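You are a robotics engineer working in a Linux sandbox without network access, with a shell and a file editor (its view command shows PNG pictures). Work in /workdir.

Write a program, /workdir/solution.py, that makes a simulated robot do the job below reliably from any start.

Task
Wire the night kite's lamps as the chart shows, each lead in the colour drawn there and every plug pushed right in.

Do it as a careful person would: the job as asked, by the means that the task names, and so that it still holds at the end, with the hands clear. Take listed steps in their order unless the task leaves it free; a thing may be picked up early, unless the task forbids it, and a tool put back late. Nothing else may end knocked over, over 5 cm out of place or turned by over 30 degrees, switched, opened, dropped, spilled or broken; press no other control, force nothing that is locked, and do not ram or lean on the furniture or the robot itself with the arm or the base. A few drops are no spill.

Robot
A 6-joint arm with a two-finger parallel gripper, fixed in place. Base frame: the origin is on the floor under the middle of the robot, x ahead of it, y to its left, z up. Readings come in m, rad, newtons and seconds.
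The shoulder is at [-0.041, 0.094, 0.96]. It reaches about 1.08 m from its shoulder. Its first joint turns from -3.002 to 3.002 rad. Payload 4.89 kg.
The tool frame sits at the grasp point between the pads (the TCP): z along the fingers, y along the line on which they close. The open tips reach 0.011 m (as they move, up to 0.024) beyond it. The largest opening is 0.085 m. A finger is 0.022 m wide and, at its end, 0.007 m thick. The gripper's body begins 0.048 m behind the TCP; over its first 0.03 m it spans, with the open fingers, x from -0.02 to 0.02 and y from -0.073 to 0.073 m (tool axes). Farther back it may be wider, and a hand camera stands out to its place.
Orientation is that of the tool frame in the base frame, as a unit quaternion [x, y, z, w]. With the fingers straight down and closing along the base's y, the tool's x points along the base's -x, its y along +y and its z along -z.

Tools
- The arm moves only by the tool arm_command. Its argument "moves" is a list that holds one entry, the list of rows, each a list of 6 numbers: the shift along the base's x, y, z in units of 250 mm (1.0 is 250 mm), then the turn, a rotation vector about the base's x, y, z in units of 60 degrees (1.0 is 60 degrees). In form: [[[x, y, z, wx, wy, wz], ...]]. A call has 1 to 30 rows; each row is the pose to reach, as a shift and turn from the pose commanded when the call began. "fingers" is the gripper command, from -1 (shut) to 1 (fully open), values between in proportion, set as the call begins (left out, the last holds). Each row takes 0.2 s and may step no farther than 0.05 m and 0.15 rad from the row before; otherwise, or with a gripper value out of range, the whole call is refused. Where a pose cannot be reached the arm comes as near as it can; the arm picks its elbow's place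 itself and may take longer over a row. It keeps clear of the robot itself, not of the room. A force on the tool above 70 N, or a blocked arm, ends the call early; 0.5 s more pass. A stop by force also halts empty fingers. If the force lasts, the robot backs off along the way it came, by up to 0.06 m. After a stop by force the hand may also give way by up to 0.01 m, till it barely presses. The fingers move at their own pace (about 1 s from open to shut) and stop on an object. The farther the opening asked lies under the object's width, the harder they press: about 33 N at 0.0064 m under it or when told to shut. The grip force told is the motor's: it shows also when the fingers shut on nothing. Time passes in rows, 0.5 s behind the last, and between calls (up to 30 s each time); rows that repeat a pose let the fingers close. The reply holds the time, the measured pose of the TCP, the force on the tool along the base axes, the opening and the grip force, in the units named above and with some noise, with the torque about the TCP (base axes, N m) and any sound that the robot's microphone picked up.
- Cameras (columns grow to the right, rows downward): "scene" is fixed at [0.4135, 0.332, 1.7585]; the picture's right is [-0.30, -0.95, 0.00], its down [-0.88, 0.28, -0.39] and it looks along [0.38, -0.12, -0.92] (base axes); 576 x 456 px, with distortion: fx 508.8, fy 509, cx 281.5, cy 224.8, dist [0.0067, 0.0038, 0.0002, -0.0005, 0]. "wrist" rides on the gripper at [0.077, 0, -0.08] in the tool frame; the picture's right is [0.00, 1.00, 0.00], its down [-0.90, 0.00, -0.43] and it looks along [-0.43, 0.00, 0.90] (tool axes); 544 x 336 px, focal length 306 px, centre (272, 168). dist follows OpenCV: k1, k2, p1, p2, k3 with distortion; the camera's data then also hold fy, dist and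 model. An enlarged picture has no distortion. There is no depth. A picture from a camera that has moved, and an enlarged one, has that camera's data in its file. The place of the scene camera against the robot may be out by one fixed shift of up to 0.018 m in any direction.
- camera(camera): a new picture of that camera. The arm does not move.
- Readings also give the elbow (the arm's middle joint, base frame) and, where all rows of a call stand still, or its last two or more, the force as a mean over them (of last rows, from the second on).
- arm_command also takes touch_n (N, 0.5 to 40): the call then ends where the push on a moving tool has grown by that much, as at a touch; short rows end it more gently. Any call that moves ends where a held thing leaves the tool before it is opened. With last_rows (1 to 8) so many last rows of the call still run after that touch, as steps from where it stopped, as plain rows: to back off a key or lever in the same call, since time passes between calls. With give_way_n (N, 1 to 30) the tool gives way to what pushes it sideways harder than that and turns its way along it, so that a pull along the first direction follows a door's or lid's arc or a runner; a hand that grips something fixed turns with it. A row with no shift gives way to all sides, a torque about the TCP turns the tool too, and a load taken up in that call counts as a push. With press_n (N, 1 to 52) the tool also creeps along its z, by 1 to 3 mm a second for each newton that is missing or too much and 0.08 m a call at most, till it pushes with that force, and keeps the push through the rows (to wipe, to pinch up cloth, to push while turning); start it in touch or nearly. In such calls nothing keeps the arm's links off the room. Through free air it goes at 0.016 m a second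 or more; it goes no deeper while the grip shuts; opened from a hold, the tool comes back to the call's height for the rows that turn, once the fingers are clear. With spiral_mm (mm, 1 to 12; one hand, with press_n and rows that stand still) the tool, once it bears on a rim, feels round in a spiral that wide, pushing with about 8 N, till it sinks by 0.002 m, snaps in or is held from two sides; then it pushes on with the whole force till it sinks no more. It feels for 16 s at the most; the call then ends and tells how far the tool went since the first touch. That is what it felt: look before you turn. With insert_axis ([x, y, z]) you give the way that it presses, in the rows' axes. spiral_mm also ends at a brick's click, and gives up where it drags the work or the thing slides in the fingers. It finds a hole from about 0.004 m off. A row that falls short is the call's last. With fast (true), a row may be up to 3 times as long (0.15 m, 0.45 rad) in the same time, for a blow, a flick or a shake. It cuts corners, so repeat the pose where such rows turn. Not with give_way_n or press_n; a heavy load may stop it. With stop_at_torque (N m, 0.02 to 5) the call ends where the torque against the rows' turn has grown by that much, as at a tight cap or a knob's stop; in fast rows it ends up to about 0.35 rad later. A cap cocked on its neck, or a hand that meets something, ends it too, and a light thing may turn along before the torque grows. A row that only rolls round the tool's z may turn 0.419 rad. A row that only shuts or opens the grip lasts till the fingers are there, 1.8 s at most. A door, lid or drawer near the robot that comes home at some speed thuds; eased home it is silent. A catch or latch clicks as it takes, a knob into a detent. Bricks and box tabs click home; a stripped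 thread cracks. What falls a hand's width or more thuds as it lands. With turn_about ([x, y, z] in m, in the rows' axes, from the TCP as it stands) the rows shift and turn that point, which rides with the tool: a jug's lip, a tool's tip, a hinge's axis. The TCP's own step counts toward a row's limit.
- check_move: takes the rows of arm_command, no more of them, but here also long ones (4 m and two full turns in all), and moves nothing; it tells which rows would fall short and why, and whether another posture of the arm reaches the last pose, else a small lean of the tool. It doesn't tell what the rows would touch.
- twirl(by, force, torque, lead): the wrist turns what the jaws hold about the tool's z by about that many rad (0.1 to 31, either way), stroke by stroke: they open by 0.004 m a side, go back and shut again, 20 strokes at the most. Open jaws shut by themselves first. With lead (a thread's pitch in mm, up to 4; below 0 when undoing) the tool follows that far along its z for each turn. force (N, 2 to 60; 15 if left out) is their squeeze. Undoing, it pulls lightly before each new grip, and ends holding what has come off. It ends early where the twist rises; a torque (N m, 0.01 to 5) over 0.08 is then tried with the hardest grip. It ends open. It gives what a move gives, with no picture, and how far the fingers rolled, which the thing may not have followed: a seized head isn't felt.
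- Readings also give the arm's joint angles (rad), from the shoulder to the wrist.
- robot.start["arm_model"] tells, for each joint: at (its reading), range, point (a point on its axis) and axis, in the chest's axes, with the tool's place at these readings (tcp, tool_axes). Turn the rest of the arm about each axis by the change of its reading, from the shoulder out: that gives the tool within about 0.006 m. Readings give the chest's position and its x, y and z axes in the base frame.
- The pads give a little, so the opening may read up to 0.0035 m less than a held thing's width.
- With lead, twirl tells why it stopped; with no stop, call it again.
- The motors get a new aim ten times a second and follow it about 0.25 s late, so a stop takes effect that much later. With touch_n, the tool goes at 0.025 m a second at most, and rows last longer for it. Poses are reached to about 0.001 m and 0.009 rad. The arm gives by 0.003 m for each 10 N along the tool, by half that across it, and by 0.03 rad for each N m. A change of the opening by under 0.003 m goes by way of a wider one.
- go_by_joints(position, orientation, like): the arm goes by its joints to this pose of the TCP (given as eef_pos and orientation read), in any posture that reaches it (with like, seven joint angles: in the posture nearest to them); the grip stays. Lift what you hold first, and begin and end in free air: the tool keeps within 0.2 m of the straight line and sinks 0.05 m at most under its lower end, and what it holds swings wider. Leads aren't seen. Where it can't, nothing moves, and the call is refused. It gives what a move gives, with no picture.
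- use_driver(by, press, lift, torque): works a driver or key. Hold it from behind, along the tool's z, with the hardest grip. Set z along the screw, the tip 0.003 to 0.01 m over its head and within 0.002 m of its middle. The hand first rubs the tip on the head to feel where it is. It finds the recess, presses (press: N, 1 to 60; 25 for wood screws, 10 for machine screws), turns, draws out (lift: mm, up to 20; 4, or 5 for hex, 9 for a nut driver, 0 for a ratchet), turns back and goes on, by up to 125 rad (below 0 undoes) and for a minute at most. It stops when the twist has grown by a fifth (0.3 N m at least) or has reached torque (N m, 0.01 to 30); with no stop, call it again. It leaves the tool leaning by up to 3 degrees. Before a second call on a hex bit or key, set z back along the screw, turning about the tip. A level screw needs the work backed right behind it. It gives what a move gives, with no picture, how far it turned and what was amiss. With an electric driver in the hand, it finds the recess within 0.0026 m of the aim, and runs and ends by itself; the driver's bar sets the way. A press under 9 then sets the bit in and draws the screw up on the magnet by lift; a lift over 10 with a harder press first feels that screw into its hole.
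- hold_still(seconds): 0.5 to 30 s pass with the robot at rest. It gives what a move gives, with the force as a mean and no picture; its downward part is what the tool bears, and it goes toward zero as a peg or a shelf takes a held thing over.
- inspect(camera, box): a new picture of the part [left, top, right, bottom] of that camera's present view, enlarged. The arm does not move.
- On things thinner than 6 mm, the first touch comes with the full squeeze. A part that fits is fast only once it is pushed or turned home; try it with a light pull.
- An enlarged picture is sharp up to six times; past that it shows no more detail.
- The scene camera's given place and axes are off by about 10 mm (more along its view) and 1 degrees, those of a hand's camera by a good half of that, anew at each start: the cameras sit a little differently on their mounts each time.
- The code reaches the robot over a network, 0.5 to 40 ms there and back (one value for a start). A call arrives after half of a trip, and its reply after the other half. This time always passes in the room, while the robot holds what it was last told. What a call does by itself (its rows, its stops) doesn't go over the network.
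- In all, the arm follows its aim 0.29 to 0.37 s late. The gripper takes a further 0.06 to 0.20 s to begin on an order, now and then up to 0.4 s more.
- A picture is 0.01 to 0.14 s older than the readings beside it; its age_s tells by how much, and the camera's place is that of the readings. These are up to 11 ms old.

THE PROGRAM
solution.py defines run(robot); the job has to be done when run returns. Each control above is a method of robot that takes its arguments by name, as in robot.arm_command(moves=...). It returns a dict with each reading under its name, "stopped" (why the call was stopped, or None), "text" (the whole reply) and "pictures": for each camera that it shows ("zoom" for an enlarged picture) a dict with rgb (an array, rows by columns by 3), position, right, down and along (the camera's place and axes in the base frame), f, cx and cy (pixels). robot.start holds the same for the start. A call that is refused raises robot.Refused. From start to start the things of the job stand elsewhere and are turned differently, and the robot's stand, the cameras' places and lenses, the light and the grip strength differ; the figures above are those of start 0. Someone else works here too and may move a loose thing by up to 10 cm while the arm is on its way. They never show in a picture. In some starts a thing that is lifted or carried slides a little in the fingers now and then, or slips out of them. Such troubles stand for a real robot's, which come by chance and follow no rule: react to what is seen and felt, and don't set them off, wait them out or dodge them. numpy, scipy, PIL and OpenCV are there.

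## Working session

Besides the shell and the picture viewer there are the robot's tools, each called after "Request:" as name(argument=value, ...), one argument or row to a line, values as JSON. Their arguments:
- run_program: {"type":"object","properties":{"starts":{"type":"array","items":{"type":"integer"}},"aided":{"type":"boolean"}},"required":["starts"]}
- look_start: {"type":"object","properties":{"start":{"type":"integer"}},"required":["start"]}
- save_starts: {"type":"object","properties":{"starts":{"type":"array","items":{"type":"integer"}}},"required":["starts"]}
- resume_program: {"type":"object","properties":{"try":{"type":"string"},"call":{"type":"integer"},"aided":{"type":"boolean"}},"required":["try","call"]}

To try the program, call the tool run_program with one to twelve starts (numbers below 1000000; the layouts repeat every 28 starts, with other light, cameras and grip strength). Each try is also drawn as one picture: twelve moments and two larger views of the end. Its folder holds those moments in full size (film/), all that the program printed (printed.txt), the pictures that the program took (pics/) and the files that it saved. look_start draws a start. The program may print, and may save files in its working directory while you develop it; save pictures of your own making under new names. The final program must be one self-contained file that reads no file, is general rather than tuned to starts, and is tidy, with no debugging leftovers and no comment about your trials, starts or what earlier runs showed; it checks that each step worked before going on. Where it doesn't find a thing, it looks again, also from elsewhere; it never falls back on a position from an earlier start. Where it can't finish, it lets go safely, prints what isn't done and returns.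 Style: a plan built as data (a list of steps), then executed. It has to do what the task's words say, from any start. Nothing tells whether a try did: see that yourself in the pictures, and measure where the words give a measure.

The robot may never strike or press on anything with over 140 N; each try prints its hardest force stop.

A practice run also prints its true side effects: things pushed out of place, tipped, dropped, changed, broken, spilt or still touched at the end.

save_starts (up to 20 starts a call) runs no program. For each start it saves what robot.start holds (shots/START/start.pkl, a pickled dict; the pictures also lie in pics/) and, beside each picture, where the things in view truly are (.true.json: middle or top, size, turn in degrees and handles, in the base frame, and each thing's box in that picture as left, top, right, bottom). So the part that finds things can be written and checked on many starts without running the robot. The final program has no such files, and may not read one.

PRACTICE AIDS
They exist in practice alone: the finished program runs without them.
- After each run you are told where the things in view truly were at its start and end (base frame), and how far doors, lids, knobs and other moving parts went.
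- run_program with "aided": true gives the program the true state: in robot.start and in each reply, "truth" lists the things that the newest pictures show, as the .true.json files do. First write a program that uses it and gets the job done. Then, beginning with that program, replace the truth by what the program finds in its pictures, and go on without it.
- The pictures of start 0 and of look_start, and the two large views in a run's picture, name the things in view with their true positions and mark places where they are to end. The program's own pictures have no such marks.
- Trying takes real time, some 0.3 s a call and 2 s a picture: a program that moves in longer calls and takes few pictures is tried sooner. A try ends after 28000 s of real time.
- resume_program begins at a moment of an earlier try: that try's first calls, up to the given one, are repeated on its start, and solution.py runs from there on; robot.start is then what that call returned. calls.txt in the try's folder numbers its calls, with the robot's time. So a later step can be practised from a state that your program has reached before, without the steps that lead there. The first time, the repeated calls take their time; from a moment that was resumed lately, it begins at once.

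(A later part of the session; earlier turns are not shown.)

View /workdir/v/a.png

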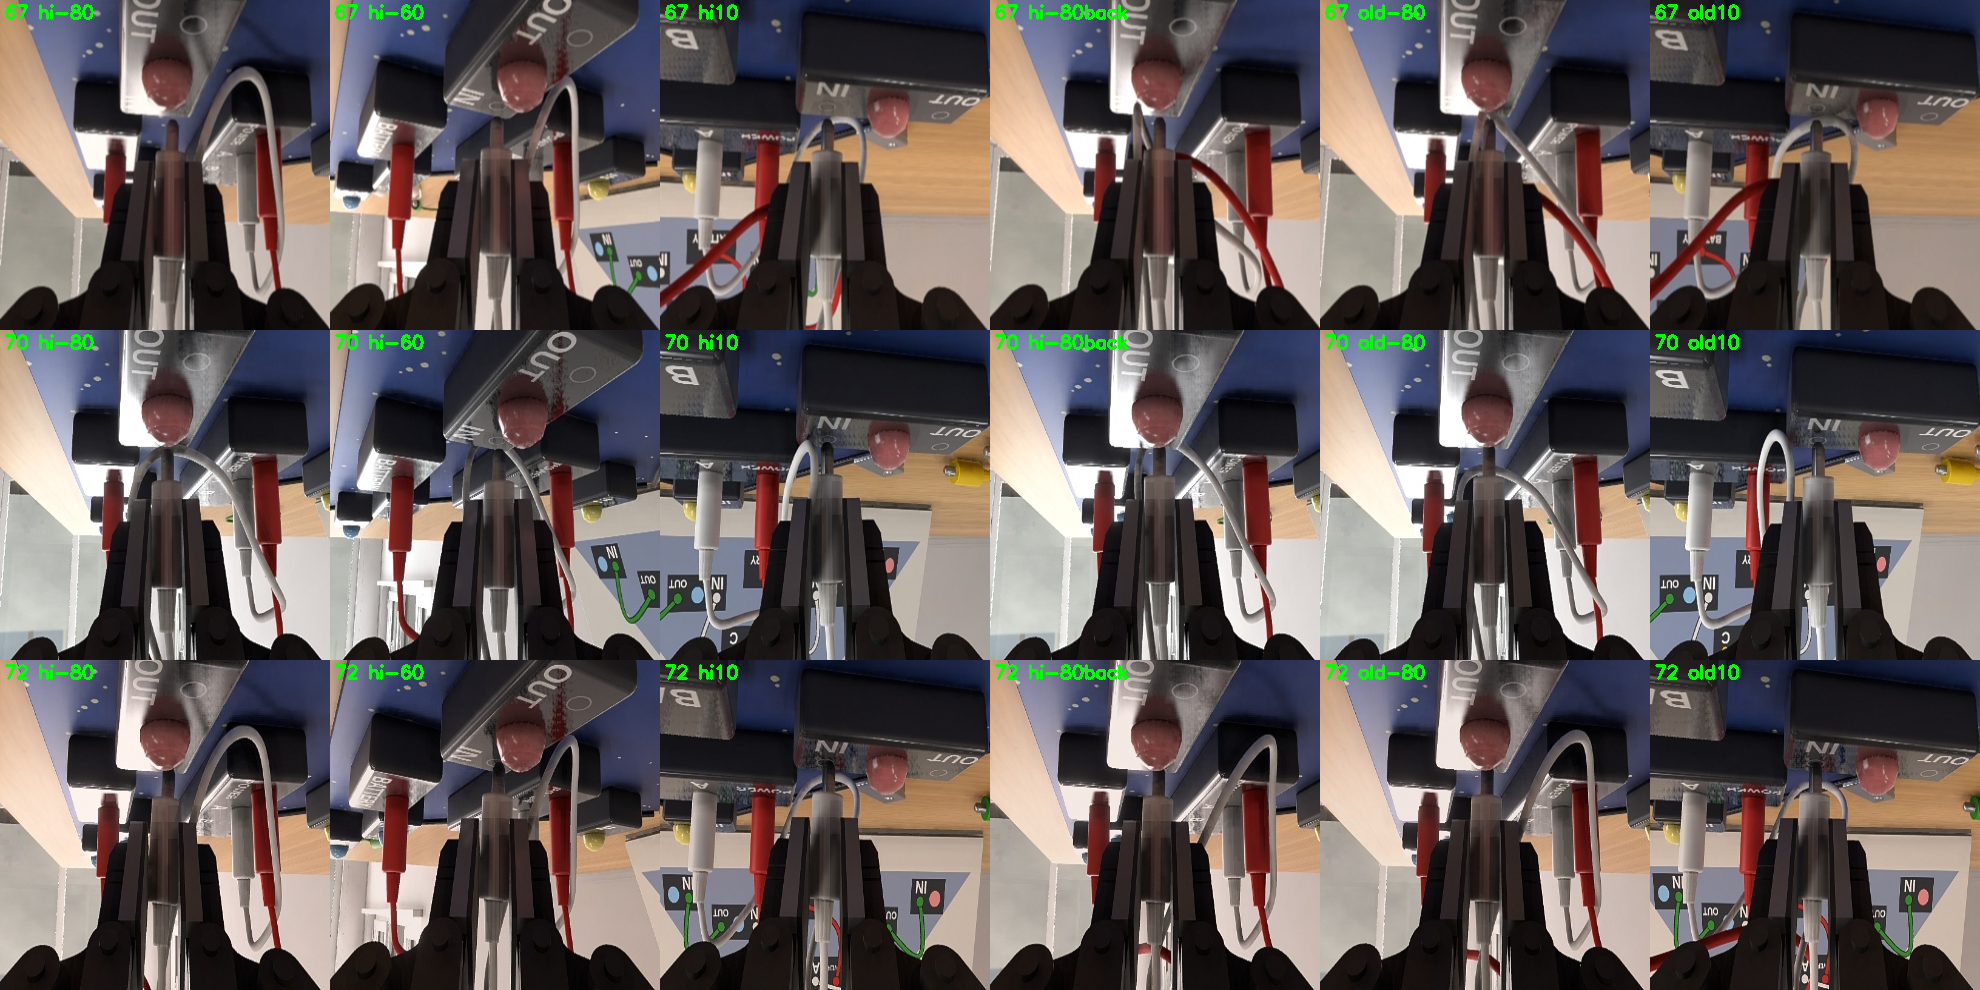

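View /workdir/v/b.png

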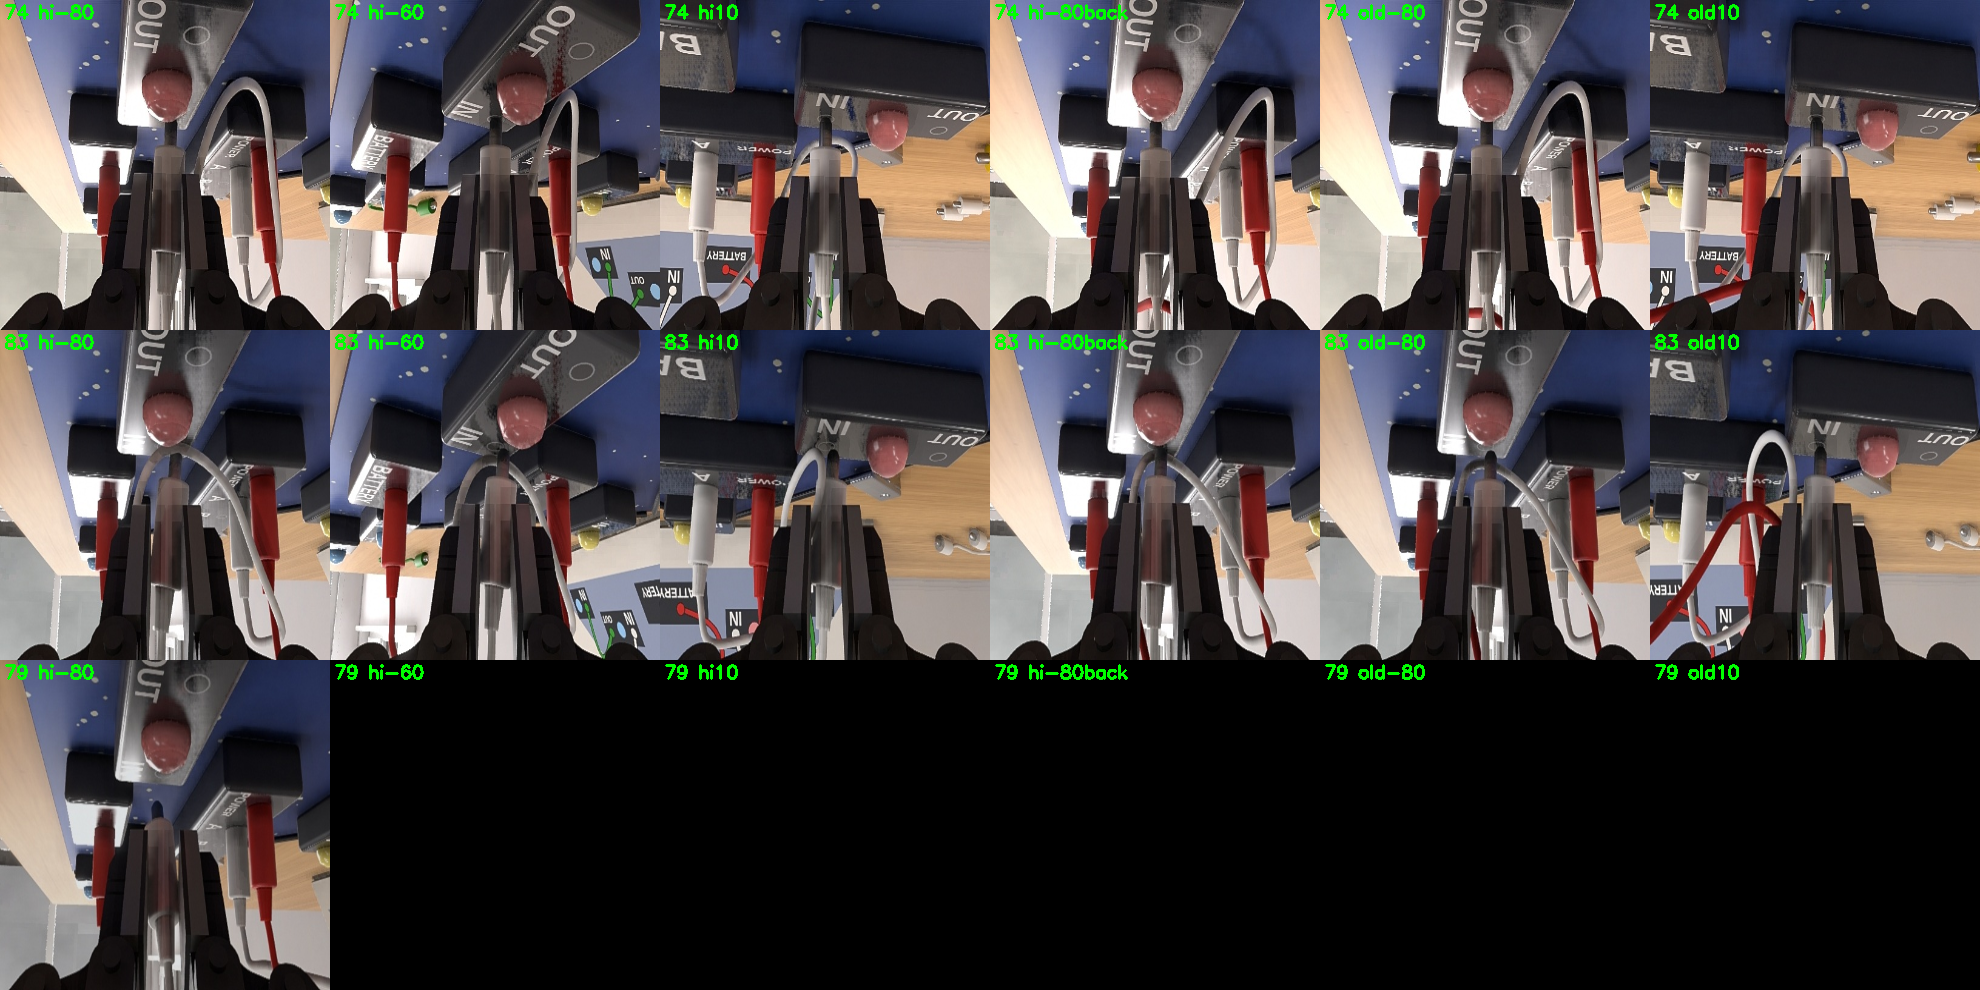

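```bash
cd /workdir && for s in 67 72 74 70 83; do echo == $s; grep -E "layout|push_home|pick ->|landed|look_closely" runs/025_start$s/log.txt | cut -c1-160 | tail -9; done; cat dev/inhand.py
```

```text
== 67
   #49 pick -> phi40 yaw-65 open25 cost3.3 w0.0131 grip27.6
   #53 push_home -> BATTERY yaw80 off [0.3 0.8 -1.0]
   #66 look_closely -> white [54.1 186.2 6.5] az-75 el-0 m0.82 err [-0.4 -1.3 0.4] moved along [2.2] aside [0.2] daz-0
   #72 pick -> phi40 yaw105 open25 cost0.0 w0.0128 grip27.6
   layout A yaw70 way38 cost12.5
   #76 push_home -> A yaw70 off [0.6 -0.1 -0.9]
   #79 plug_first_end -> landed [-11.0 13.8 0.6]
   #83 look_closely -> white [140.9 140.2 6.5] az21 el-0 m0.83 err [0.5 -0.1 -0.6] moved along [-10.7] aside [13.4] daz-17
   #88 pick -> phi49 yaw-149 open29 cost9.0 w0.0129 grip27.8
== 72
   #48 pick -> phi45 yaw-106 open25 cost3.1 w0.0126 grip28.4
   #51 push_home -> BATTERY yaw0 off [-0.1 0.2 -0.2]
   #64 look_closely -> white [-78.1 -340.7 6.5] az125 el0 m0.84 err [-0.4 -0.8 -0.4] moved along [1.1] aside [-0.5] daz-1
   #69 pick -> phi40 yaw-55 open25 cost2.4 w0.0128 grip28.3
   layout A yaw70 way53 cost9.4
   #74 push_home -> A yaw70 off [-0.2 0.3 -0.5]
   #77 plug_first_end -> landed [2.3 -7.7 0.4]
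   #81 look_closely -> white [127.8 169.6 6.5] az36 el0 m0.85 err [-0.1 -0.8 -0.4] moved along [1.6] aside [-8.1] daz-16
   #86 pick -> phi49 yaw-114 open37 cost6.0 w0.0132 grip28.8
== 74
   #49 pick -> phi40 yaw-103 open25 cost2.8 w0.0128 grip34.4
   #52 push_home -> BATTERY yaw0 off [-0.3 0.0 -0.6]
   #65 look_closely -> white [-110.7 -288.6 6.5] az81 el0 m0.85 err [0.1 -0.3 0.5] moved along [2.5] aside [-1.0] daz-0
   #70 pick -> phi40 yaw-99 open25 cost0.7 w0.0127 grip34.8
   layout A yaw70 way38 cost8.6
   #75 push_home -> A yaw70 off [0.2 -0.2 -0.6]
   #78 plug_first_end -> landed [-4.7 -12.5 0.5]
   #82 look_closely -> white [161.1 123.6 6.5] az16 el0 m0.87 err [0.2 -0.3 -0.5] moved along [-4.7] aside [-12.8] daz-22
   #87 pick -> phi49 yaw-134 open37 cost6.2 w0.0133 grip35.1
== 70
   #48 pick -> phi45 yaw-103 open25 cost3.1 w0.013 grip20.8
   #51 push_home -> BATTERY yaw0 off [0.4 -0.3 -0.3]
   #64 look_closely -> white [-78.6 -319.1 6.5] az127 el0 m0.85 err [0.3 0.1 0.3] moved along [1.0] aside [-0.4] daz-1
   #69 pick -> phi40 yaw-53 open25 cost0.7 w0.0128 grip20.9
   layout A yaw70 way45 cost13.6
   #74 push_home -> A yaw70 off [0.4 0.2 -0.6]
   #77 plug_first_end -> landed [-2.3 -14.9 0.7]
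   #81 look_closely -> white [149.7 143.6 6.5] az24 el0 m0.88 err [0.8 -0.3 -0.7] moved along [-2.0] aside [-15.7] daz-21
   #86 pick -> phi49 yaw-146 open29 cost6.1 w0.0128 grip20.2
== 83
   #49 pick -> phi40 yaw-74 open25 cost2.2 w0.0129 grip42.7
   #53 push_home -> BATTERY yaw80 off [0.1 -0.5 -0.6]
   #66 look_closely -> white [-37.3 -250.2 6.5] az88 el0 m0.85 err [-0.2 -1.2 0.4] moved along [1.3] aside [-0.9] daz0
   #71 pick -> phi40 yaw-92 open25 cost0.7 w0.0127 grip43.3
   layout A yaw70 way60 cost9.7
   #76 push_home -> A yaw70 off [0.1 0.5 -0.6]
   #79 plug_first_end -> landed [3.3 -16.5 0.6]
   #83 look_closely -> white [114.5 182.2 6.5] az40 el0 m0.87 err [0.2 -0.4 -0.6] moved along [3.1] aside [-16.8] daz-20
   #88 pick -> phi45 yaw-110 open37 cost6.2 w0.0133 grip43.2
exec(open('/workdir/dev/lib.py').read())
# inhand.py BATCHGLOB socket...: in-hand views before each push
ims=[]
for name in sys.argv[2:]:
  for run in sorted(glob.glob(f'/workdir/runs/{sys.argv[1]}_start*')):
    kite=state(os.path.basename(run))['worker']['world'].kite
    for f in sorted(glob.glob(run+'/grip_*')):
        v,held,tr,seat=_rich(pickle.load(gzip.open(f)))
        if name!=min(SOCKETS,key=lambda s:flat_distance(kite.socket(s),seat.centre)): continue
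        im=cv2.resize(v.rgb[:200,112:432,::-1],(208,130),interpolation=cv2.INTER_AREA).copy()
        cv2.putText(im,run.split('start')[1]+':'+f[-6:-3]+' '+name,(2,125),0,.4,(255,0,255),1); ims.append(im)
while len(ims)%6: ims.append(np.zeros_like(ims[0]))
cv2.imwrite('/workdir/v/a.png',np.vstack([np.hstack(ims[i:i+6]) for i in range(0,len(ims),6)]))
```

```bash
cd /workdir && cat runs/02[0124]_start*/log.txt | grep -o "look_at_seat -> .*" | sed 's/look_at_seat -> //' | awk '{for(i=1;i<=NF;i++) if($i=="rise") print $(i+1)}' | sort -g | uniq -c | tr '\n' ';'; echo; grep -H "look_at_seat" runs/02[0124]_start*/log.txt | awk '{for(i=1;i<=NF;i++) if($i=="rise" && ($(i+1)+0>=0.6 || $(i+1)=="None")) print}' | sed 's/runs.//; s/.log.txt://' | cut -c1-140; cat dev/debug.py | head -150
```

```text
      3 -1.2;      6 -1.0;     29 -0.8;     64 -0.6;    108 -0.4;    134 -0.2;      1 -0.1;    138 0.0;      1 0.1;     91 0.2;      1 0.3;     47 0.4;      3 0.5;     16 0.6;      1 0.7;      4 0.8;      1 0.9;      4 1.0;      1 1.1;      1 1.2;      1 1.3;      1 12.8;      1 inf;
020_start1   #328 look_at_seat -> left tip IN rise 0.6 err [-0.7 1.0 -0.3]
020_start2   #391 look_at_seat -> left OUT rise 0.6 err ?
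021_start10   #182 look_at_seat -> A rise 12.8 err ?
021_start10   #237 look_at_seat -> right tip IN rise 0.8 err [0.4 -1.2 -0.4]
021_start7   #402 look_at_seat -> POWER rise 1.1 err [0.0 0.8 -0.9]
021_start9   #319 look_at_seat -> A rise 1.3 err [0.2 0.9 -0.8]
021_start9   #340 look_at_seat -> left OUT rise 0.6 err ?
021_start9   #351 look_at_seat -> C rise 0.7 err [-0.8 -0.1 0.2]
022_start16   #99 look_at_seat -> left IN rise 0.8 err [-0.1 0.9 -0.8]
022_start17   #274 look_at_seat -> BATTERY rise 0.6 err [0.9 -0.0 -0.9]
022_start18   #307 look_at_seat -> right tip IN rise 0.6 err ?
022_start18   #327 look_at_seat -> right OUT rise 0.8 err ?
022_start19   #307 look_at_seat -> right tip IN rise 0.6 err ?
022_start19   #317 look_at_seat -> nose IN rise 0.6 err [-0.2 -0.4 0.1]
022_start23   #315 look_at_seat -> C rise 0.6 err [0.1 -0.9 -1.7]
022_start23   #319 look_at_seat -> nose IN rise 0.6 err [-0.1 0.4 0.3]
022_start26   #317 look_at_seat -> left tip IN rise 1.0 err [-0.5 -0.8 -0.5]
024_start38   #293 look_at_seat -> right tip IN rise 0.6 err ?
024_start39   #101 look_at_seat -> left IN rise 1.2 err [0.3 -1.2 -1.6]
024_start39   #223 look_at_seat -> left tip IN rise 1.0 err [0.4 0.8 -0.6]
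024_start39   #306 look_at_seat -> left IN rise 0.9 err [-0.7 -1.2 -1.6]
024_start41   #271 look_at_seat -> left tip IN rise 0.6 err [-0.3 1.0 -0.5]
024_start42   #141 look_at_seat -> left IN rise 1.0 err [0.2 -1.9 -2.5]
024_start42   #390 look_at_seat -> left tip IN rise 0.6 err ?
024_start42   #393 look_at_seat -> right OUT rise 0.6 err [-0.1 0.1 0.5]
024_start46   #153 look_at_seat -> left IN rise 0.8 err [0.2 -2.0 -1.7]
024_start46   #414 look_at_seat -> right OUT rise 0.6 err ?
024_start46   #415 look_at_seat -> right tip IN rise 0.6 err ?
024_start47   #372 look_at_seat -> BATTERY rise 1.0 err [0.8 0.1 -0.5]
024_start50   #305 look_at_seat -> right tip IN rise 0.6 err ?


# ======== DEV ONLY
import pickle, time, traceback, gzip, os
np.set_printoptions(precision=4, suppress=True, linewidth=170)
OPT = dict(snaps=True, give_up=14, resume=None, offset=None, grips=True, hang=0)
#OPT#
_L = open("log.txt", "w"); _T0 = time.time()
def log(*a): print(*a, file=_L, flush=True)
def mm(v): return "[" + " ".join(f"{1000 * x:.1f}" for x in np.atleast_1d(v)) + "]"
class GiveUp(BaseException): pass
class _Spy:
    def __init__(s, r): s.r, s.start, s.n, s.truth, s.t, s.np, s.W, s.Refused, s.troubles, s.busy = r, r.start, 0, [], 0, 0, None, r.Refused, 0, 0
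    def __getattr__(s, name):
        f = getattr(s.r, name)
        if not callable(f): return f
        def g(**k):
            t = time.time(); s.n += 1; out = f(**k); s.busy += time.time() - t
            if out.get("pictures"):
                s.np += 1; s.truth = out.get("truth") or []
                if isinstance(s.truth, dict): s.truth = s.truth.get("things", [])
            if "time" in out: s.t = out["time"]
            if name == "arm_command" and (out.get("heard") or out["stopped"] or "press_n" in k) and not (out.get("heard") == "snap" and "changed by as much" in str(out["stopped"])):
                st = str(out["stopped"]); st = st[11:17] + " touch" if "changed by as much" in st else st[:90]
                log(f"      #{s.n} heard={out.get('heard')} {st} F={out['contact_force']} w={out['gripper_width']}", out.get("the tool went since the first touch") if "press_n" in k else "")
            return out
        return g
    def true(s, plug):
        c = [np.array(t["centre"]) for t in s.truth if t["name"] == plug.colour + " plug"]
        c = min(c, key=lambda p: np.linalg.norm(p - plug.centre), default=None)
        return "err " + mm(plug.centre - c) if c is not None and np.linalg.norm(c - plug.centre) < 0.03 else "err ?"
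    def snap(s, tag, wide=False):
        if not OPT["snaps"]: return
        sc = s.scene; v = View(sc, sc["position"], camera_axes(sc)); k = s.W.world.kite
        p = v.project(k.to_base([0.02, 0, 0.03])); h = v.focal[0] * (0.42 if wide else 0.25) / v.depth(k.origin)
        box = [max(p[0] - 1.26 * h, 0), max(p[1] - h, 0), min(p[0] + 1.26 * h, v.size[0]), min(p[1] + h, v.size[1])]
        im = s.inspect(camera="scene", box=[int(b) for b in box])["pictures"]["zoom"]["rgb"]
        cv2.imwrite(f"snap_{s.n:03d}_{tag}.jpg", im[..., ::-1])
def _plain(x):
    if isinstance(x, (list, tuple, set)): return type(x)(_plain(y) for y in x)
    if type(x) is dict: return {k: _plain(v) for k, v in x.items()}
    if callable(x): return None
    if isinstance(x, View): return {"@": "View", **vars(x), "cache": {}}
    if isinstance(x, World): return {"@": "World", **{k: _plain(v) for k, v in vars(x).items() if k not in ("grid", "fittings")}}
    if isinstance(x, (Plug, Kite, Grasp, Chart)): return {"@": type(x).__name__, **_plain(vars(x))}
    return x
def _rich(x):
    if isinstance(x, (list, tuple, set)): return type(x)(_rich(y) for y in x)
    if type(x) is dict:
        d = {k: _rich(v) for k, v in x.items() if k != "@"}
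        if "@" not in x: return d
        c = globals()[x["@"]]; o = World(d["kite"]) if c is World else c.__new__(c); o.__dict__.update(d); return o
    return x
VIEWS = []
def dump(W, tag, extra=None):
    st = {k: v for k, v in vars(W).items() if k not in ("robot", "arm", "eyes")}
    with gzip.open(f"state_{W.robot.n:03d}_{tag}.pk", "wb", 1) as f:
        pickle.dump(_plain(dict(worker=st, aim=W.arm.aim, pose=W.arm.pose, opening=W.arm.opening, mount=W.eyes.mount_error, gains=W.eyes.gains, extra=extra, truth=W.robot.truth)), f)
def _pl(W, p): return f"{p.colour} {mm(W.world.kite.to_kite(p.centre))} az{np.degrees(bearing(p.axis)):.0f} el{np.degrees(np.arcsin(p.axis[2])):.0f} m{p.match:.2f}"
def _gr(g):
    h = g.held
    return f"phi{np.degrees(np.arctan2(h.axis[0], h.axis[2])):.0f} yaw{np.degrees(bearing(-g.pose[1][:, 0])):.0f} open{g.opening * 1000:.0f} cost{g.cost:.1f}"
def _wrap(name, before=None, after=None):
    f = getattr(Worker, name)
    def g(W, *a, **k):
        R = W.robot; R.W = W
        if before:
            r = before(W, *a, **k)
            if r is not None: log(f"#{R.n} t{R.t:.0f} r{time.time() - _T0:.0f} {name}", r)
        try: out = f(W, *a, **k)
        except Trouble as e:
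            if not getattr(e, "told", 0):
                e.told = 1; log(f"!! #{R.n} {name}: {e}"); R.troubles += 1
                if W.world: dump(W, "trouble", dict(args=a, views=VIEWS[-3:])); R.snap("trouble", True)
            raise
        except Exception as e:
            if not getattr(e, "told", 0):
                e.told = 1; log("!! Error", traceback.format_exc()[-1500:]); R.troubles += 1; dump(W, "trouble", dict(args=a, views=VIEWS[-3:]))
            raise
        if after:
            r = after(W, out, *a, **k)
            if r: log(f"   #{R.n} {name} ->", r)
        return out
    setattr(Worker, name, g)
_look = Eyes.look
def _look2(s, *a): v = _look(s, *a); VIEWS.append(v); del VIEWS[:-3]; return v
Eyes.look = _look2
_shoot = Eyes.shoot; META = {}
def _shoot2(s, *a): o = _shoot(s, *a); META[s.robot.n] = (o.tcp, o.opening); pickle.dump(META, open("shots.pk", "wb")); return o
Eyes.shoot = _shoot2
_cl = choose_layout
def choose_layout(*a):
    L = _cl(*a); log("   layout", L and f"{L.first} yaw{np.degrees(L.yaw):.0f} way{np.degrees(bearing(L.trailing.axis)):.0f} cost{L.cost:.1f}"); return L
def _wire(W, *a):
    if W.robot.troubles >= OPT["give_up"]: raise GiveUp
    if a[0] in OPT.get("cable", ()): OPT["cable"].remove(a[0]); W.mishaps[a[0]] = 2
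    dump(W, "wire"); return a
def _grip(W, socket, yaw):
    if OPT["grips"]:
        p = W.held.placed(W.arm.pose); v = W.eyes.look(p.centre, 0.065); e = W.robot.true(p)
        with gzip.open(f"grip_{W.robot.n:03d}.pk", "wb", 1) as f: pickle.dump(_plain((v, W.held, W.robot.truth, W.world.seated(socket, ""))), f)
        log(f"   #{W.robot.n} in hand {e}")
    if OPT["offset"] is not None:
        o = OPT["offset"][len(W.world.plugged) % len(OPT["offset"])]; log("   offset", o)
        W.held.centre = W.held.centre + np.array(o) / 1000 @ W.arm.aim[1]
def _stand(W, o, s):
    return None if o is None else f"{s} rise {o * 1000:.1f} {W.robot.true(W.world.seated(s, W.world.plugged[s]))}"
def _others(W, near):
    W.robot.camera(camera="scene"); R = W.robot
    c = [np.array(t["centre"]) for t in R.truth if t["name"] == near.colour + " plug"]
    return min(c, key=lambda p: np.linalg.norm(p - near.centre), default=np.zeros(3))
def _hang(W, o, goal, *a, **k):
    if len(k.get("load", ())) and OPT.get("hang", 1):
        out = []
        for dt in (1.0, 0.5):
            W.robot.hold_still(seconds=dt); pose = W.arm.pose; h = W.held.placed(pose); tip = h.centre + hanging_tip(W.held, pose[1]) + PLUG_HALF * UP
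            lean = bearing((tip - h.centre)); out.append(mm((_others(W, Plug(h.colour, tip, UP)) - tip) @ rot_z(lean)))
        return f"hang {h.colour} el{np.degrees(np.arcsin(h.axis[2])):.0f} " + " ".join(out)
_wrap("travel", None, _hang)
def _landed(W, o, *a):
    p = list(W.world.trailing.values())[-1]; R = W.robot
    c = min([np.array(t["centre"]) for t in R.truth if t["name"] == p.colour + " plug"], key=lambda c: np.linalg.norm(c - p.centre), default=np.zeros(3))
    return "landed " + mm((c - p.centre) @ rot_z(bearing(p.axis)))
_wrap("plug_first_end", None, _landed); _wrap("find_trailing")
_wrap("wire", _wire)
_wrap("check"); _wrap("check_all", lambda W: dump(W, "check") or "all"); _wrap("search")
_wrap("find_kite", None, lambda W, o: f"{mm(W.world.kite.origin)} mount {mm(W.eyes.mount_error)}")
_wrap("study_chart")
_wrap("survey", None, lambda W, o, *a: " ".join(p.colour[0] + mm(W.world.kite.to_kite(p.centre)[:2]) for p in o) or "nothing")
_wrap("look_closely", None, lambda W, o, r, *a: f"{_pl(W, o)} {W.robot.true(o)} moved along {mm((o.centre - r.centre) @ r.axis)} aside {mm(np.cross(r.axis, o.centre - r.centre)[2])} daz{np.degrees(wrap(bearing(o.axis) - bearing(r.axis))):.0f}")
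_wrap("pick", None, lambda W, o, p, g: f"{_gr(g)} w{W.arm.opening} grip{W.arm.reading['grip_force']}")
_wrap("look_at_seat", None, lambda W, o, s: _stand(W, o, s) or s + " unseen")
_wrap("grasp_standing", lambda W, *a: a)
_wrap("push_home", _grip, lambda W, o, s, y: f"{s} yaw{np.degrees(y):.0f} off {mm(W.held.placed(W.arm.pose).centre - W.world.seated(s, '').centre)}")
_wrap("let_go", None, lambda W, o, *a: W.robot.snap("letgo"))
_wrap("recover", lambda W: f"held={bool(W.held)} anchor={W.anchor} w={W.arm.opening}")
_wrap("pick_cable", lambda W, c: c, lambda W, o, c: f"w{W.arm.opening} z{W.arm.pose[0][2]}"); _wrap("unplug", lambda W, s: s); _wrap("put_aside", lambda W: ""); _wrap("put_back", lambda W: "")
for _n in ("hoist", "lay", "plug_second_end", "take_loose_lead", "park"): _wrap(_n)
_run = run
def run(robot):
    spy = _Spy(robot)
    spy.scene = robot.start["pictures"]["scene"] if not OPT["resume"] else spy.camera(camera="scene")["pictures"]["scene"]
    try:
        if OPT["resume"]:
            st = _rich(pickle.load(gzip.open(OPT["resume"])))
            spy.start = spy.hold_still(seconds=0.5); W = spy.W = Worker(spy); W.__dict__.update(st["worker"]); W.eyes.mount_error, W.eyes.gains = st["mount"], st["gains"]
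            execute(make_plan(W, [("red", "POWER", "BATTERY"), ("white", "B", "right IN"), ("yellow", "C", "nose IN"), ("white", "A", "left IN"), ("green", "right OUT", "right tip IN"), ("green", "left OUT", "left tip IN")]), W)
        else: _run(spy)
    except GiveUp: print("gave up")
    except Exception: log(traceback.format_exc()); print(traceback.format_exc()[-400:])
```

```bash
cd /workdir && cat parts/30_plugs.py parts/50_arm.py parts/70_plan.py
```

```text
# ---------------------------------------------------------------- leads and their plugs

PLUG_RADIUS, BODY_HALF, PLUG_HALF, CABLE_RADIUS = 0.0065, 0.013, 0.023, 0.0018
COLOURS = ("red", "yellow", "white", "green")
LEAD_SPAN = {"red": 0.237, "yellow": 0.25, "white": 0.265, "green": 0.217}
FREE, SURE = 20.0, 50000.0
LYING_FLAT = (FREE, FREE, SURE, FREE, SURE)
WOOD = np.array([160.0, 121.0, 74.0])


@dataclass
class Plug:
    """The middle of a plug's body and the direction in which its pin points."""
    colour: str
    centre: np.ndarray
    axis: np.ndarray
    match: float = 1.0

    def at(self, distance):
        return self.centre + distance * self.axis

    def normal(self, above=UP):
        """The direction square to the plug that is nearest to above."""
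        above = above if abs(above @ self.axis) < 0.95 else np.roll(above, 1)
        return unit(above - (above @ self.axis) * self.axis)

    def in_frame(self, pose):
        return Plug(self.colour, (self.centre - pose[0]) @ pose[1], self.axis @ pose[1], self.match)

    def placed(self, pose):
        return Plug(self.colour, pose[0] + pose[1] @ self.centre, pose[1] @ self.axis, self.match)


def white_balance(view):
    """Gains that give the table's wood its usual colour."""
    rgb = view.rgb.reshape(-1, 3).astype(float)
    wood = rgb[(rgb[:, 0] > 1.15 * rgb[:, 1]) & (rgb[:, 1] > 1.3 * rgb[:, 2]) & (rgb[:, 2] > 30)]
    return WOOD / np.median(wood, 0) if len(wood) > 2000 else np.ones(3)


def colour_map(view, colour):
    """For each pixel, from 0 to 1, how much it looks like a lead of that colour, or like wood."""
    if not view.cache:
        r, g, b = np.moveaxis(cv2.GaussianBlur(view.rgb.astype(np.float32), (0, 0), 0.6) * view.gains, 2, 0)
        total, least, most = r + g + b + 12, np.minimum(np.minimum(r, g), b), np.maximum(np.maximum(r, g), b)
        maps = {"red": ramp((r - g) / total, 0.19, 0.34),
                "yellow": ramp((np.minimum(r, g) - b) / total, 0.175, 0.26),
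                "white": ramp((most - least) / total, 0.17, 0.08) * ramp(least, 65, 115),
                "green": ramp((g - np.maximum(r, b)) / total, 0.01, 0.15),
                "wood": ramp((r - b) / total, 0.1, 0.16) * ramp((g - b) / total, 0.04, 0.08)}
        view.cache = {name: (values * (1 - view.hidden)).astype(np.float32) for name, values in maps.items()}
    return view.cache[colour]


def probes():
    """Places along and across a plug (mm) where its colour should and should not show, with weights."""
    groups = [(0.7, [(s, r) for s in (-11, -6, 0, 6, 11) for r in (-4.5, 0, 4.5)]),
              (0.3, [(s, 0) for s in (-16, -19, -22, -25, -28, -31)]),
              (-0.55, [(s, r) for s in (-11, -6, 0, 6, 11) for r in (-9, 9)]),
              (-0.2, [(s, r) for s in (-19, -23, -28) for r in (-6.5, 6.5)]),
              (-0.25, [(16, -5), (16, 5), (20, -5), (20, 5), (26, 0), (29, 0), (32, 0)])]
    return np.array([(s / 1000, r / 1000, weight / len(places)) for weight, places in groups for s, r in places]).T


PROBE_ALONG, PROBE_ACROSS, PROBE_WEIGHT = probes()


def plug_match(view, colour, centres, axes):
    """How well each of many plug poses agrees with the view: about 1 at best."""
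    across = np.cross(axes, centres - view.position)
    across /= np.linalg.norm(across, axis=1, keepdims=True) + 1e-9
    points = centres[:, None] + PROBE_ALONG[:, None] * axes[:, None] + PROBE_ACROSS[:, None] * across[:, None]
    return view.sample(colour_map(view, colour), points) @ PROBE_WEIGHT


def coverage(view, rays, plug, swell):
    """How much of each ray's pixel the plug's coloured parts cover."""
    to_plug = plug.centre - view.position
    cosine = rays @ plug.axis
    sine = np.sqrt(np.maximum(1 - cosine ** 2, 1e-4))
    aside = np.abs(rays @ np.cross(plug.axis, to_plug)) / sine
    along = (cosine * (rays @ to_plug) - plug.axis @ to_plug) / sine ** 2
    soft = max(0.00025, 0.8 * np.linalg.norm(to_plug) / view.focal[0])
    parts = [(0.0, BODY_HALF, PLUG_RADIUS, 1.0), (-0.0155, 0.0025, 0.0039, 1.0), (-0.0205, 0.0025, 0.0031, 1.0),
             (-0.026, 0.004, CABLE_RADIUS, 1.0), (0.0175, 0.005, 0.0026, 0.6 * (plug.colour == "white"))]
    free = 1.0
    for middle, half, radius, strength in parts:
        end = (half - np.abs(along - middle)) * sine + np.abs(cosine) * np.sqrt(np.maximum(radius ** 2 - aside ** 2, 0))
        free = np.minimum(free, 1 - strength * expit((radius + swell - aside) / soft) * expit((end + swell) / soft))
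    return 1 - free


def patch_round(view, plug):
    """Rays round a plug that no finger or other lead blocks, and how much of the plug's colour each one meets."""
    along, across = np.meshgrid(np.linspace(-0.029, 0.024, 54), np.linspace(-0.012, 0.012, 33))
    side = unit(np.cross(plug.axis, plug.centre - view.position))
    points = plug.centre + along[..., None] * plug.axis + across[..., None] * side
    shows = {colour: view.sample(colour_map(view, colour), points) for colour in COLOURS}
    keep = view.sees(points) & (sum(shows[other] for other in COLOURS if other not in (plug.colour, "white")) < 0.3)
    rays = points[keep] - view.position
    return rays / np.linalg.norm(rays, axis=1, keepdims=True), shows[plug.colour][keep]


def fit_plug(views, guess, sureness, above=UP):
    """Fits the plug's outline to the views.

    Sureness weighs the guess: its shift along, sideways and upwards, then its swing sideways and upwards.
    """
    normal = guess.normal(above)
    frame = np.array([guess.axis, np.cross(normal, guess.axis), normal])

    def trial(v):
        return Plug(guess.colour, guess.centre + v[:3] @ frame, unit(guess.axis + v[3:5] @ frame[1:] / PLUG_HALF))

    def drawn(v):
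        return np.concatenate([coverage(view, rays, trial(v), v[5]) for view, (rays, _) in zip(views, patches)])

    def misfit(v):
        return np.r_[drawn(v) - seen, v * [*sureness, 2000]]

    values = np.zeros(6)
    for _ in range(2):
        patches = [patch_round(view, trial(values)) for view in views]
        seen = np.concatenate([shown for _, shown in patches])
        values = least_squares(misfit, values, x_scale=0.001, max_nfev=15, xtol=1e-3).x
    plug, model = trial(values), drawn(values)
    plug.match = np.minimum(model, seen).sum() / max(np.maximum(model, seen).sum(), 400)
    return plug


def blobs(view, colour, grid):
    """The points of a level millimetre grid at which something as thick as a plug shows."""
    shown = view.sample(colour_map(view, colour), grid)
    smooth = cv2.GaussianBlur(shown, (0, 0), 4.5)
    peak = smooth - cv2.GaussianBlur(shown, (0, 0), 15)
    return list(grid[(smooth > 0.45) & (peak > 0.27) & (peak == cv2.dilate(peak, np.ones((15, 15))))])


def search_plug(views, colour, blob, rises=(0.0,), tilts=(0.0,)):
    """The best of many plug poses on the first view's line of sight to the blob."""
    sight = blob - views[0].position
    spots = [blob + sight * rise / sight[2] for rise in rises]
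    yaws = np.radians(np.arange(0, 360, 10))
    axes = [heading(yaw) * np.cos(tilt) + UP * np.sin(tilt) for yaw in yaws for tilt in tilts]
    centres = np.array([spot + shift * axis for spot in spots for axis in axes for shift in (-0.003, 0.0015, 0.006)])
    axes = np.tile(np.repeat(axes, 3, 0), (len(spots), 1))
    match = np.mean([plug_match(view, colour, centres, axes) for view in views], 0)
    best = match.argmax()
    return Plug(colour, centres[best], axes[best], match[best])


def distinct(plugs, least=0.6):
    """The plugs that fit well, each only once."""
    kept = []
    for plug in sorted(plugs, key=lambda plug: -plug.match):
        if plug.match > least and all(np.linalg.norm(plug.centre - other.centre) > 0.011 for other in kept):
            kept.append(plug)
    return kept


def lies_among(plug, others, distance):
    return any(flat_distance(plug.centre, other.centre) < distance for other in others)


def foot_height(view, socket):
    """How far over the socket the lower edge of a plug's body shows, and how clearly."""
    step = 0.0002
    rises, sides = np.arange(-0.004, 0.016, step), bearing(view.position - socket) + np.linspace(-0.9, 0.9, 19)
    points = socket + rises[:, None, None] * UP + PLUG_RADIUS * np.array([heading(side) for side in sides])
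    if not view.sees(points).all():
        return 0.0, 0.0
    light = np.log(view.sample(view.rgb.astype(np.float32), points).max(2) + 12)
    edge = np.quantile(ndimage.gaussian_filter1d(light, 1.5, axis=0, order=1), 0.3, axis=1) * 5
    best = edge.argmax()
    return rises[best], edge[best] - np.abs(edge[best + 8:best + 30]).max(initial=0)


# ---------------------------------------------------------------- moving the arm

def rows_for_one_call(poses):
    """How many of the rows to send, so that the arm pauses where it is slow anyway."""
    if len(poses) <= ROWS_PER_CALL:
        return len(poses)
    return min(range(ROWS_PER_CALL, 2, -1), key=lambda count: np.linalg.norm(poses[count][0] - poses[count - 1][0])
               + 0.0001 * (ROWS_PER_CALL - count))


class Arm:
    """Sends rows, and keeps track of the commanded pose and of what was heard."""

    def __init__(self, robot):
        self.robot, self.reading = robot, robot.start
        self.aim = self.pose
        self.heard, self.heard_pop = "", False

    @property
    def pose(self):
        return np.array(self.reading["eef_pos"]), Rotation.from_quat(self.reading["orientation"]).as_matrix()

    @property
    def opening(self):
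        return self.reading["gripper_width"]

    def follow(self, poses, opening=None, **options):
        """Runs through the poses; returns why the arm stopped early, or None."""
        self.heard = ""
        if opening is not None:
            options["fingers"] = float(np.clip(2 * opening / FULL_OPENING - 1, -1, 1))
        while poses:
            count = rows_for_one_call(poses)
            part, poses = poses[:count], poses[count:]
            rows = [np.r_[(position - self.aim[0]) / 0.25, turn_between(self.aim[1], axes) / np.radians(60)].tolist()
                    for position, axes in part]
            try:
                self.reading = self.robot.arm_command(moves=[rows], **options)
            except self.robot.Refused as refusal:
                raise Trouble(f"a move was refused: {refusal}") from refusal
            self.heard += str(self.reading.get("heard", ""))
            self.heard_pop |= "pop" in self.heard
            self.update_aim(part[-1], bool(self.reading["stopped"]) or "press_n" in options)
            if self.reading["stopped"]:
                return self.reading["stopped"]
        return None

    def update_aim(self, wanted, lost_track):
        """Blends in the measured pose, so that a lasting offset is made up for by the next move."""
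        position, axes = self.pose
        share = 1.0 if lost_track or np.linalg.norm(position - wanted[0]) > 0.006 else 0.6
        self.aim = straight(wanted, (position, axes))(share)

    def line_to(self, pose, pace, rest=0, **options):
        return self.follow(rows_along(straight(self.aim, pose), pace) + [pose] * rest, **options)

    def set_opening(self, opening):
        return self.follow([self.aim] * 2, opening)


# ---------------------------------------------------------------- the plan

ATTEMPTS_IN_A_ROW, ATTEMPTS = 3, 12


@dataclass
class Step:
    title: str
    action: Callable
    is_done: Callable
    is_urgent: Callable = lambda: False
    attempts: int = 0


def make_plan(worker, leads):
    """The hub is filled from left to right, so that the hand can lean over the sockets that are still free."""
    world = worker.world

    def wiring(colour, *ends):
        return Step(f"the {colour} lead from {ends[0]} to {ends[1]}", lambda: worker.wire(colour, *ends),
                    is_done=lambda: all(end in world.plugged for end in ends),
                    is_urgent=lambda: any(end in world.plugged for end in ends))

    def place_in_line(lead):
        return min((abs(SOCKETS[end][0]), -SOCKETS[end][1]) for end in lead[1:])

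    return [Step("the check after a plug was heard to pop", worker.check_all, lambda: not worker.arm.heard_pop,
                 is_urgent=lambda: True),
            *[wiring(*lead) for lead in sorted(leads, key=place_in_line)],
            Step("the check that every plug is right in", worker.check_all, lambda: worker.checked >= {*world.plugged}),
            Step("taking the hand clear", worker.park, lambda: worker.parked)]


def attempt(title, action):
    try:
        action()
    except Exception as trouble:
        print(f"Trouble with {title}: {trouble}")
        return False
    return True


def execute(plan, worker):
    """Takes the first open step, urgent ones before others; one that keeps failing waits for the others."""
    while open_steps := [step for step in plan if not step.is_done() and step.attempts < ATTEMPTS]:
        step = min(open_steps, key=lambda step: (not step.is_urgent(), step.attempts // ATTEMPTS_IN_A_ROW))
        step.attempts += 1
        if not attempt(step.title, step.action):
            attempt("putting things down", worker.recover)


def run(robot):
    worker = Worker(robot)
    try:
        worker.find_kite()
        plan = make_plan(worker, worker.study_chart())
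    except Trouble as trouble:
        print(f"No lead is wired: {trouble}")
        return
    execute(plan, worker)
    undone = [step.title for step in plan if not step.is_done()]
    print("Not done: " + "; ".join(undone) if undone else "All leads are wired as the chart shows.")
```

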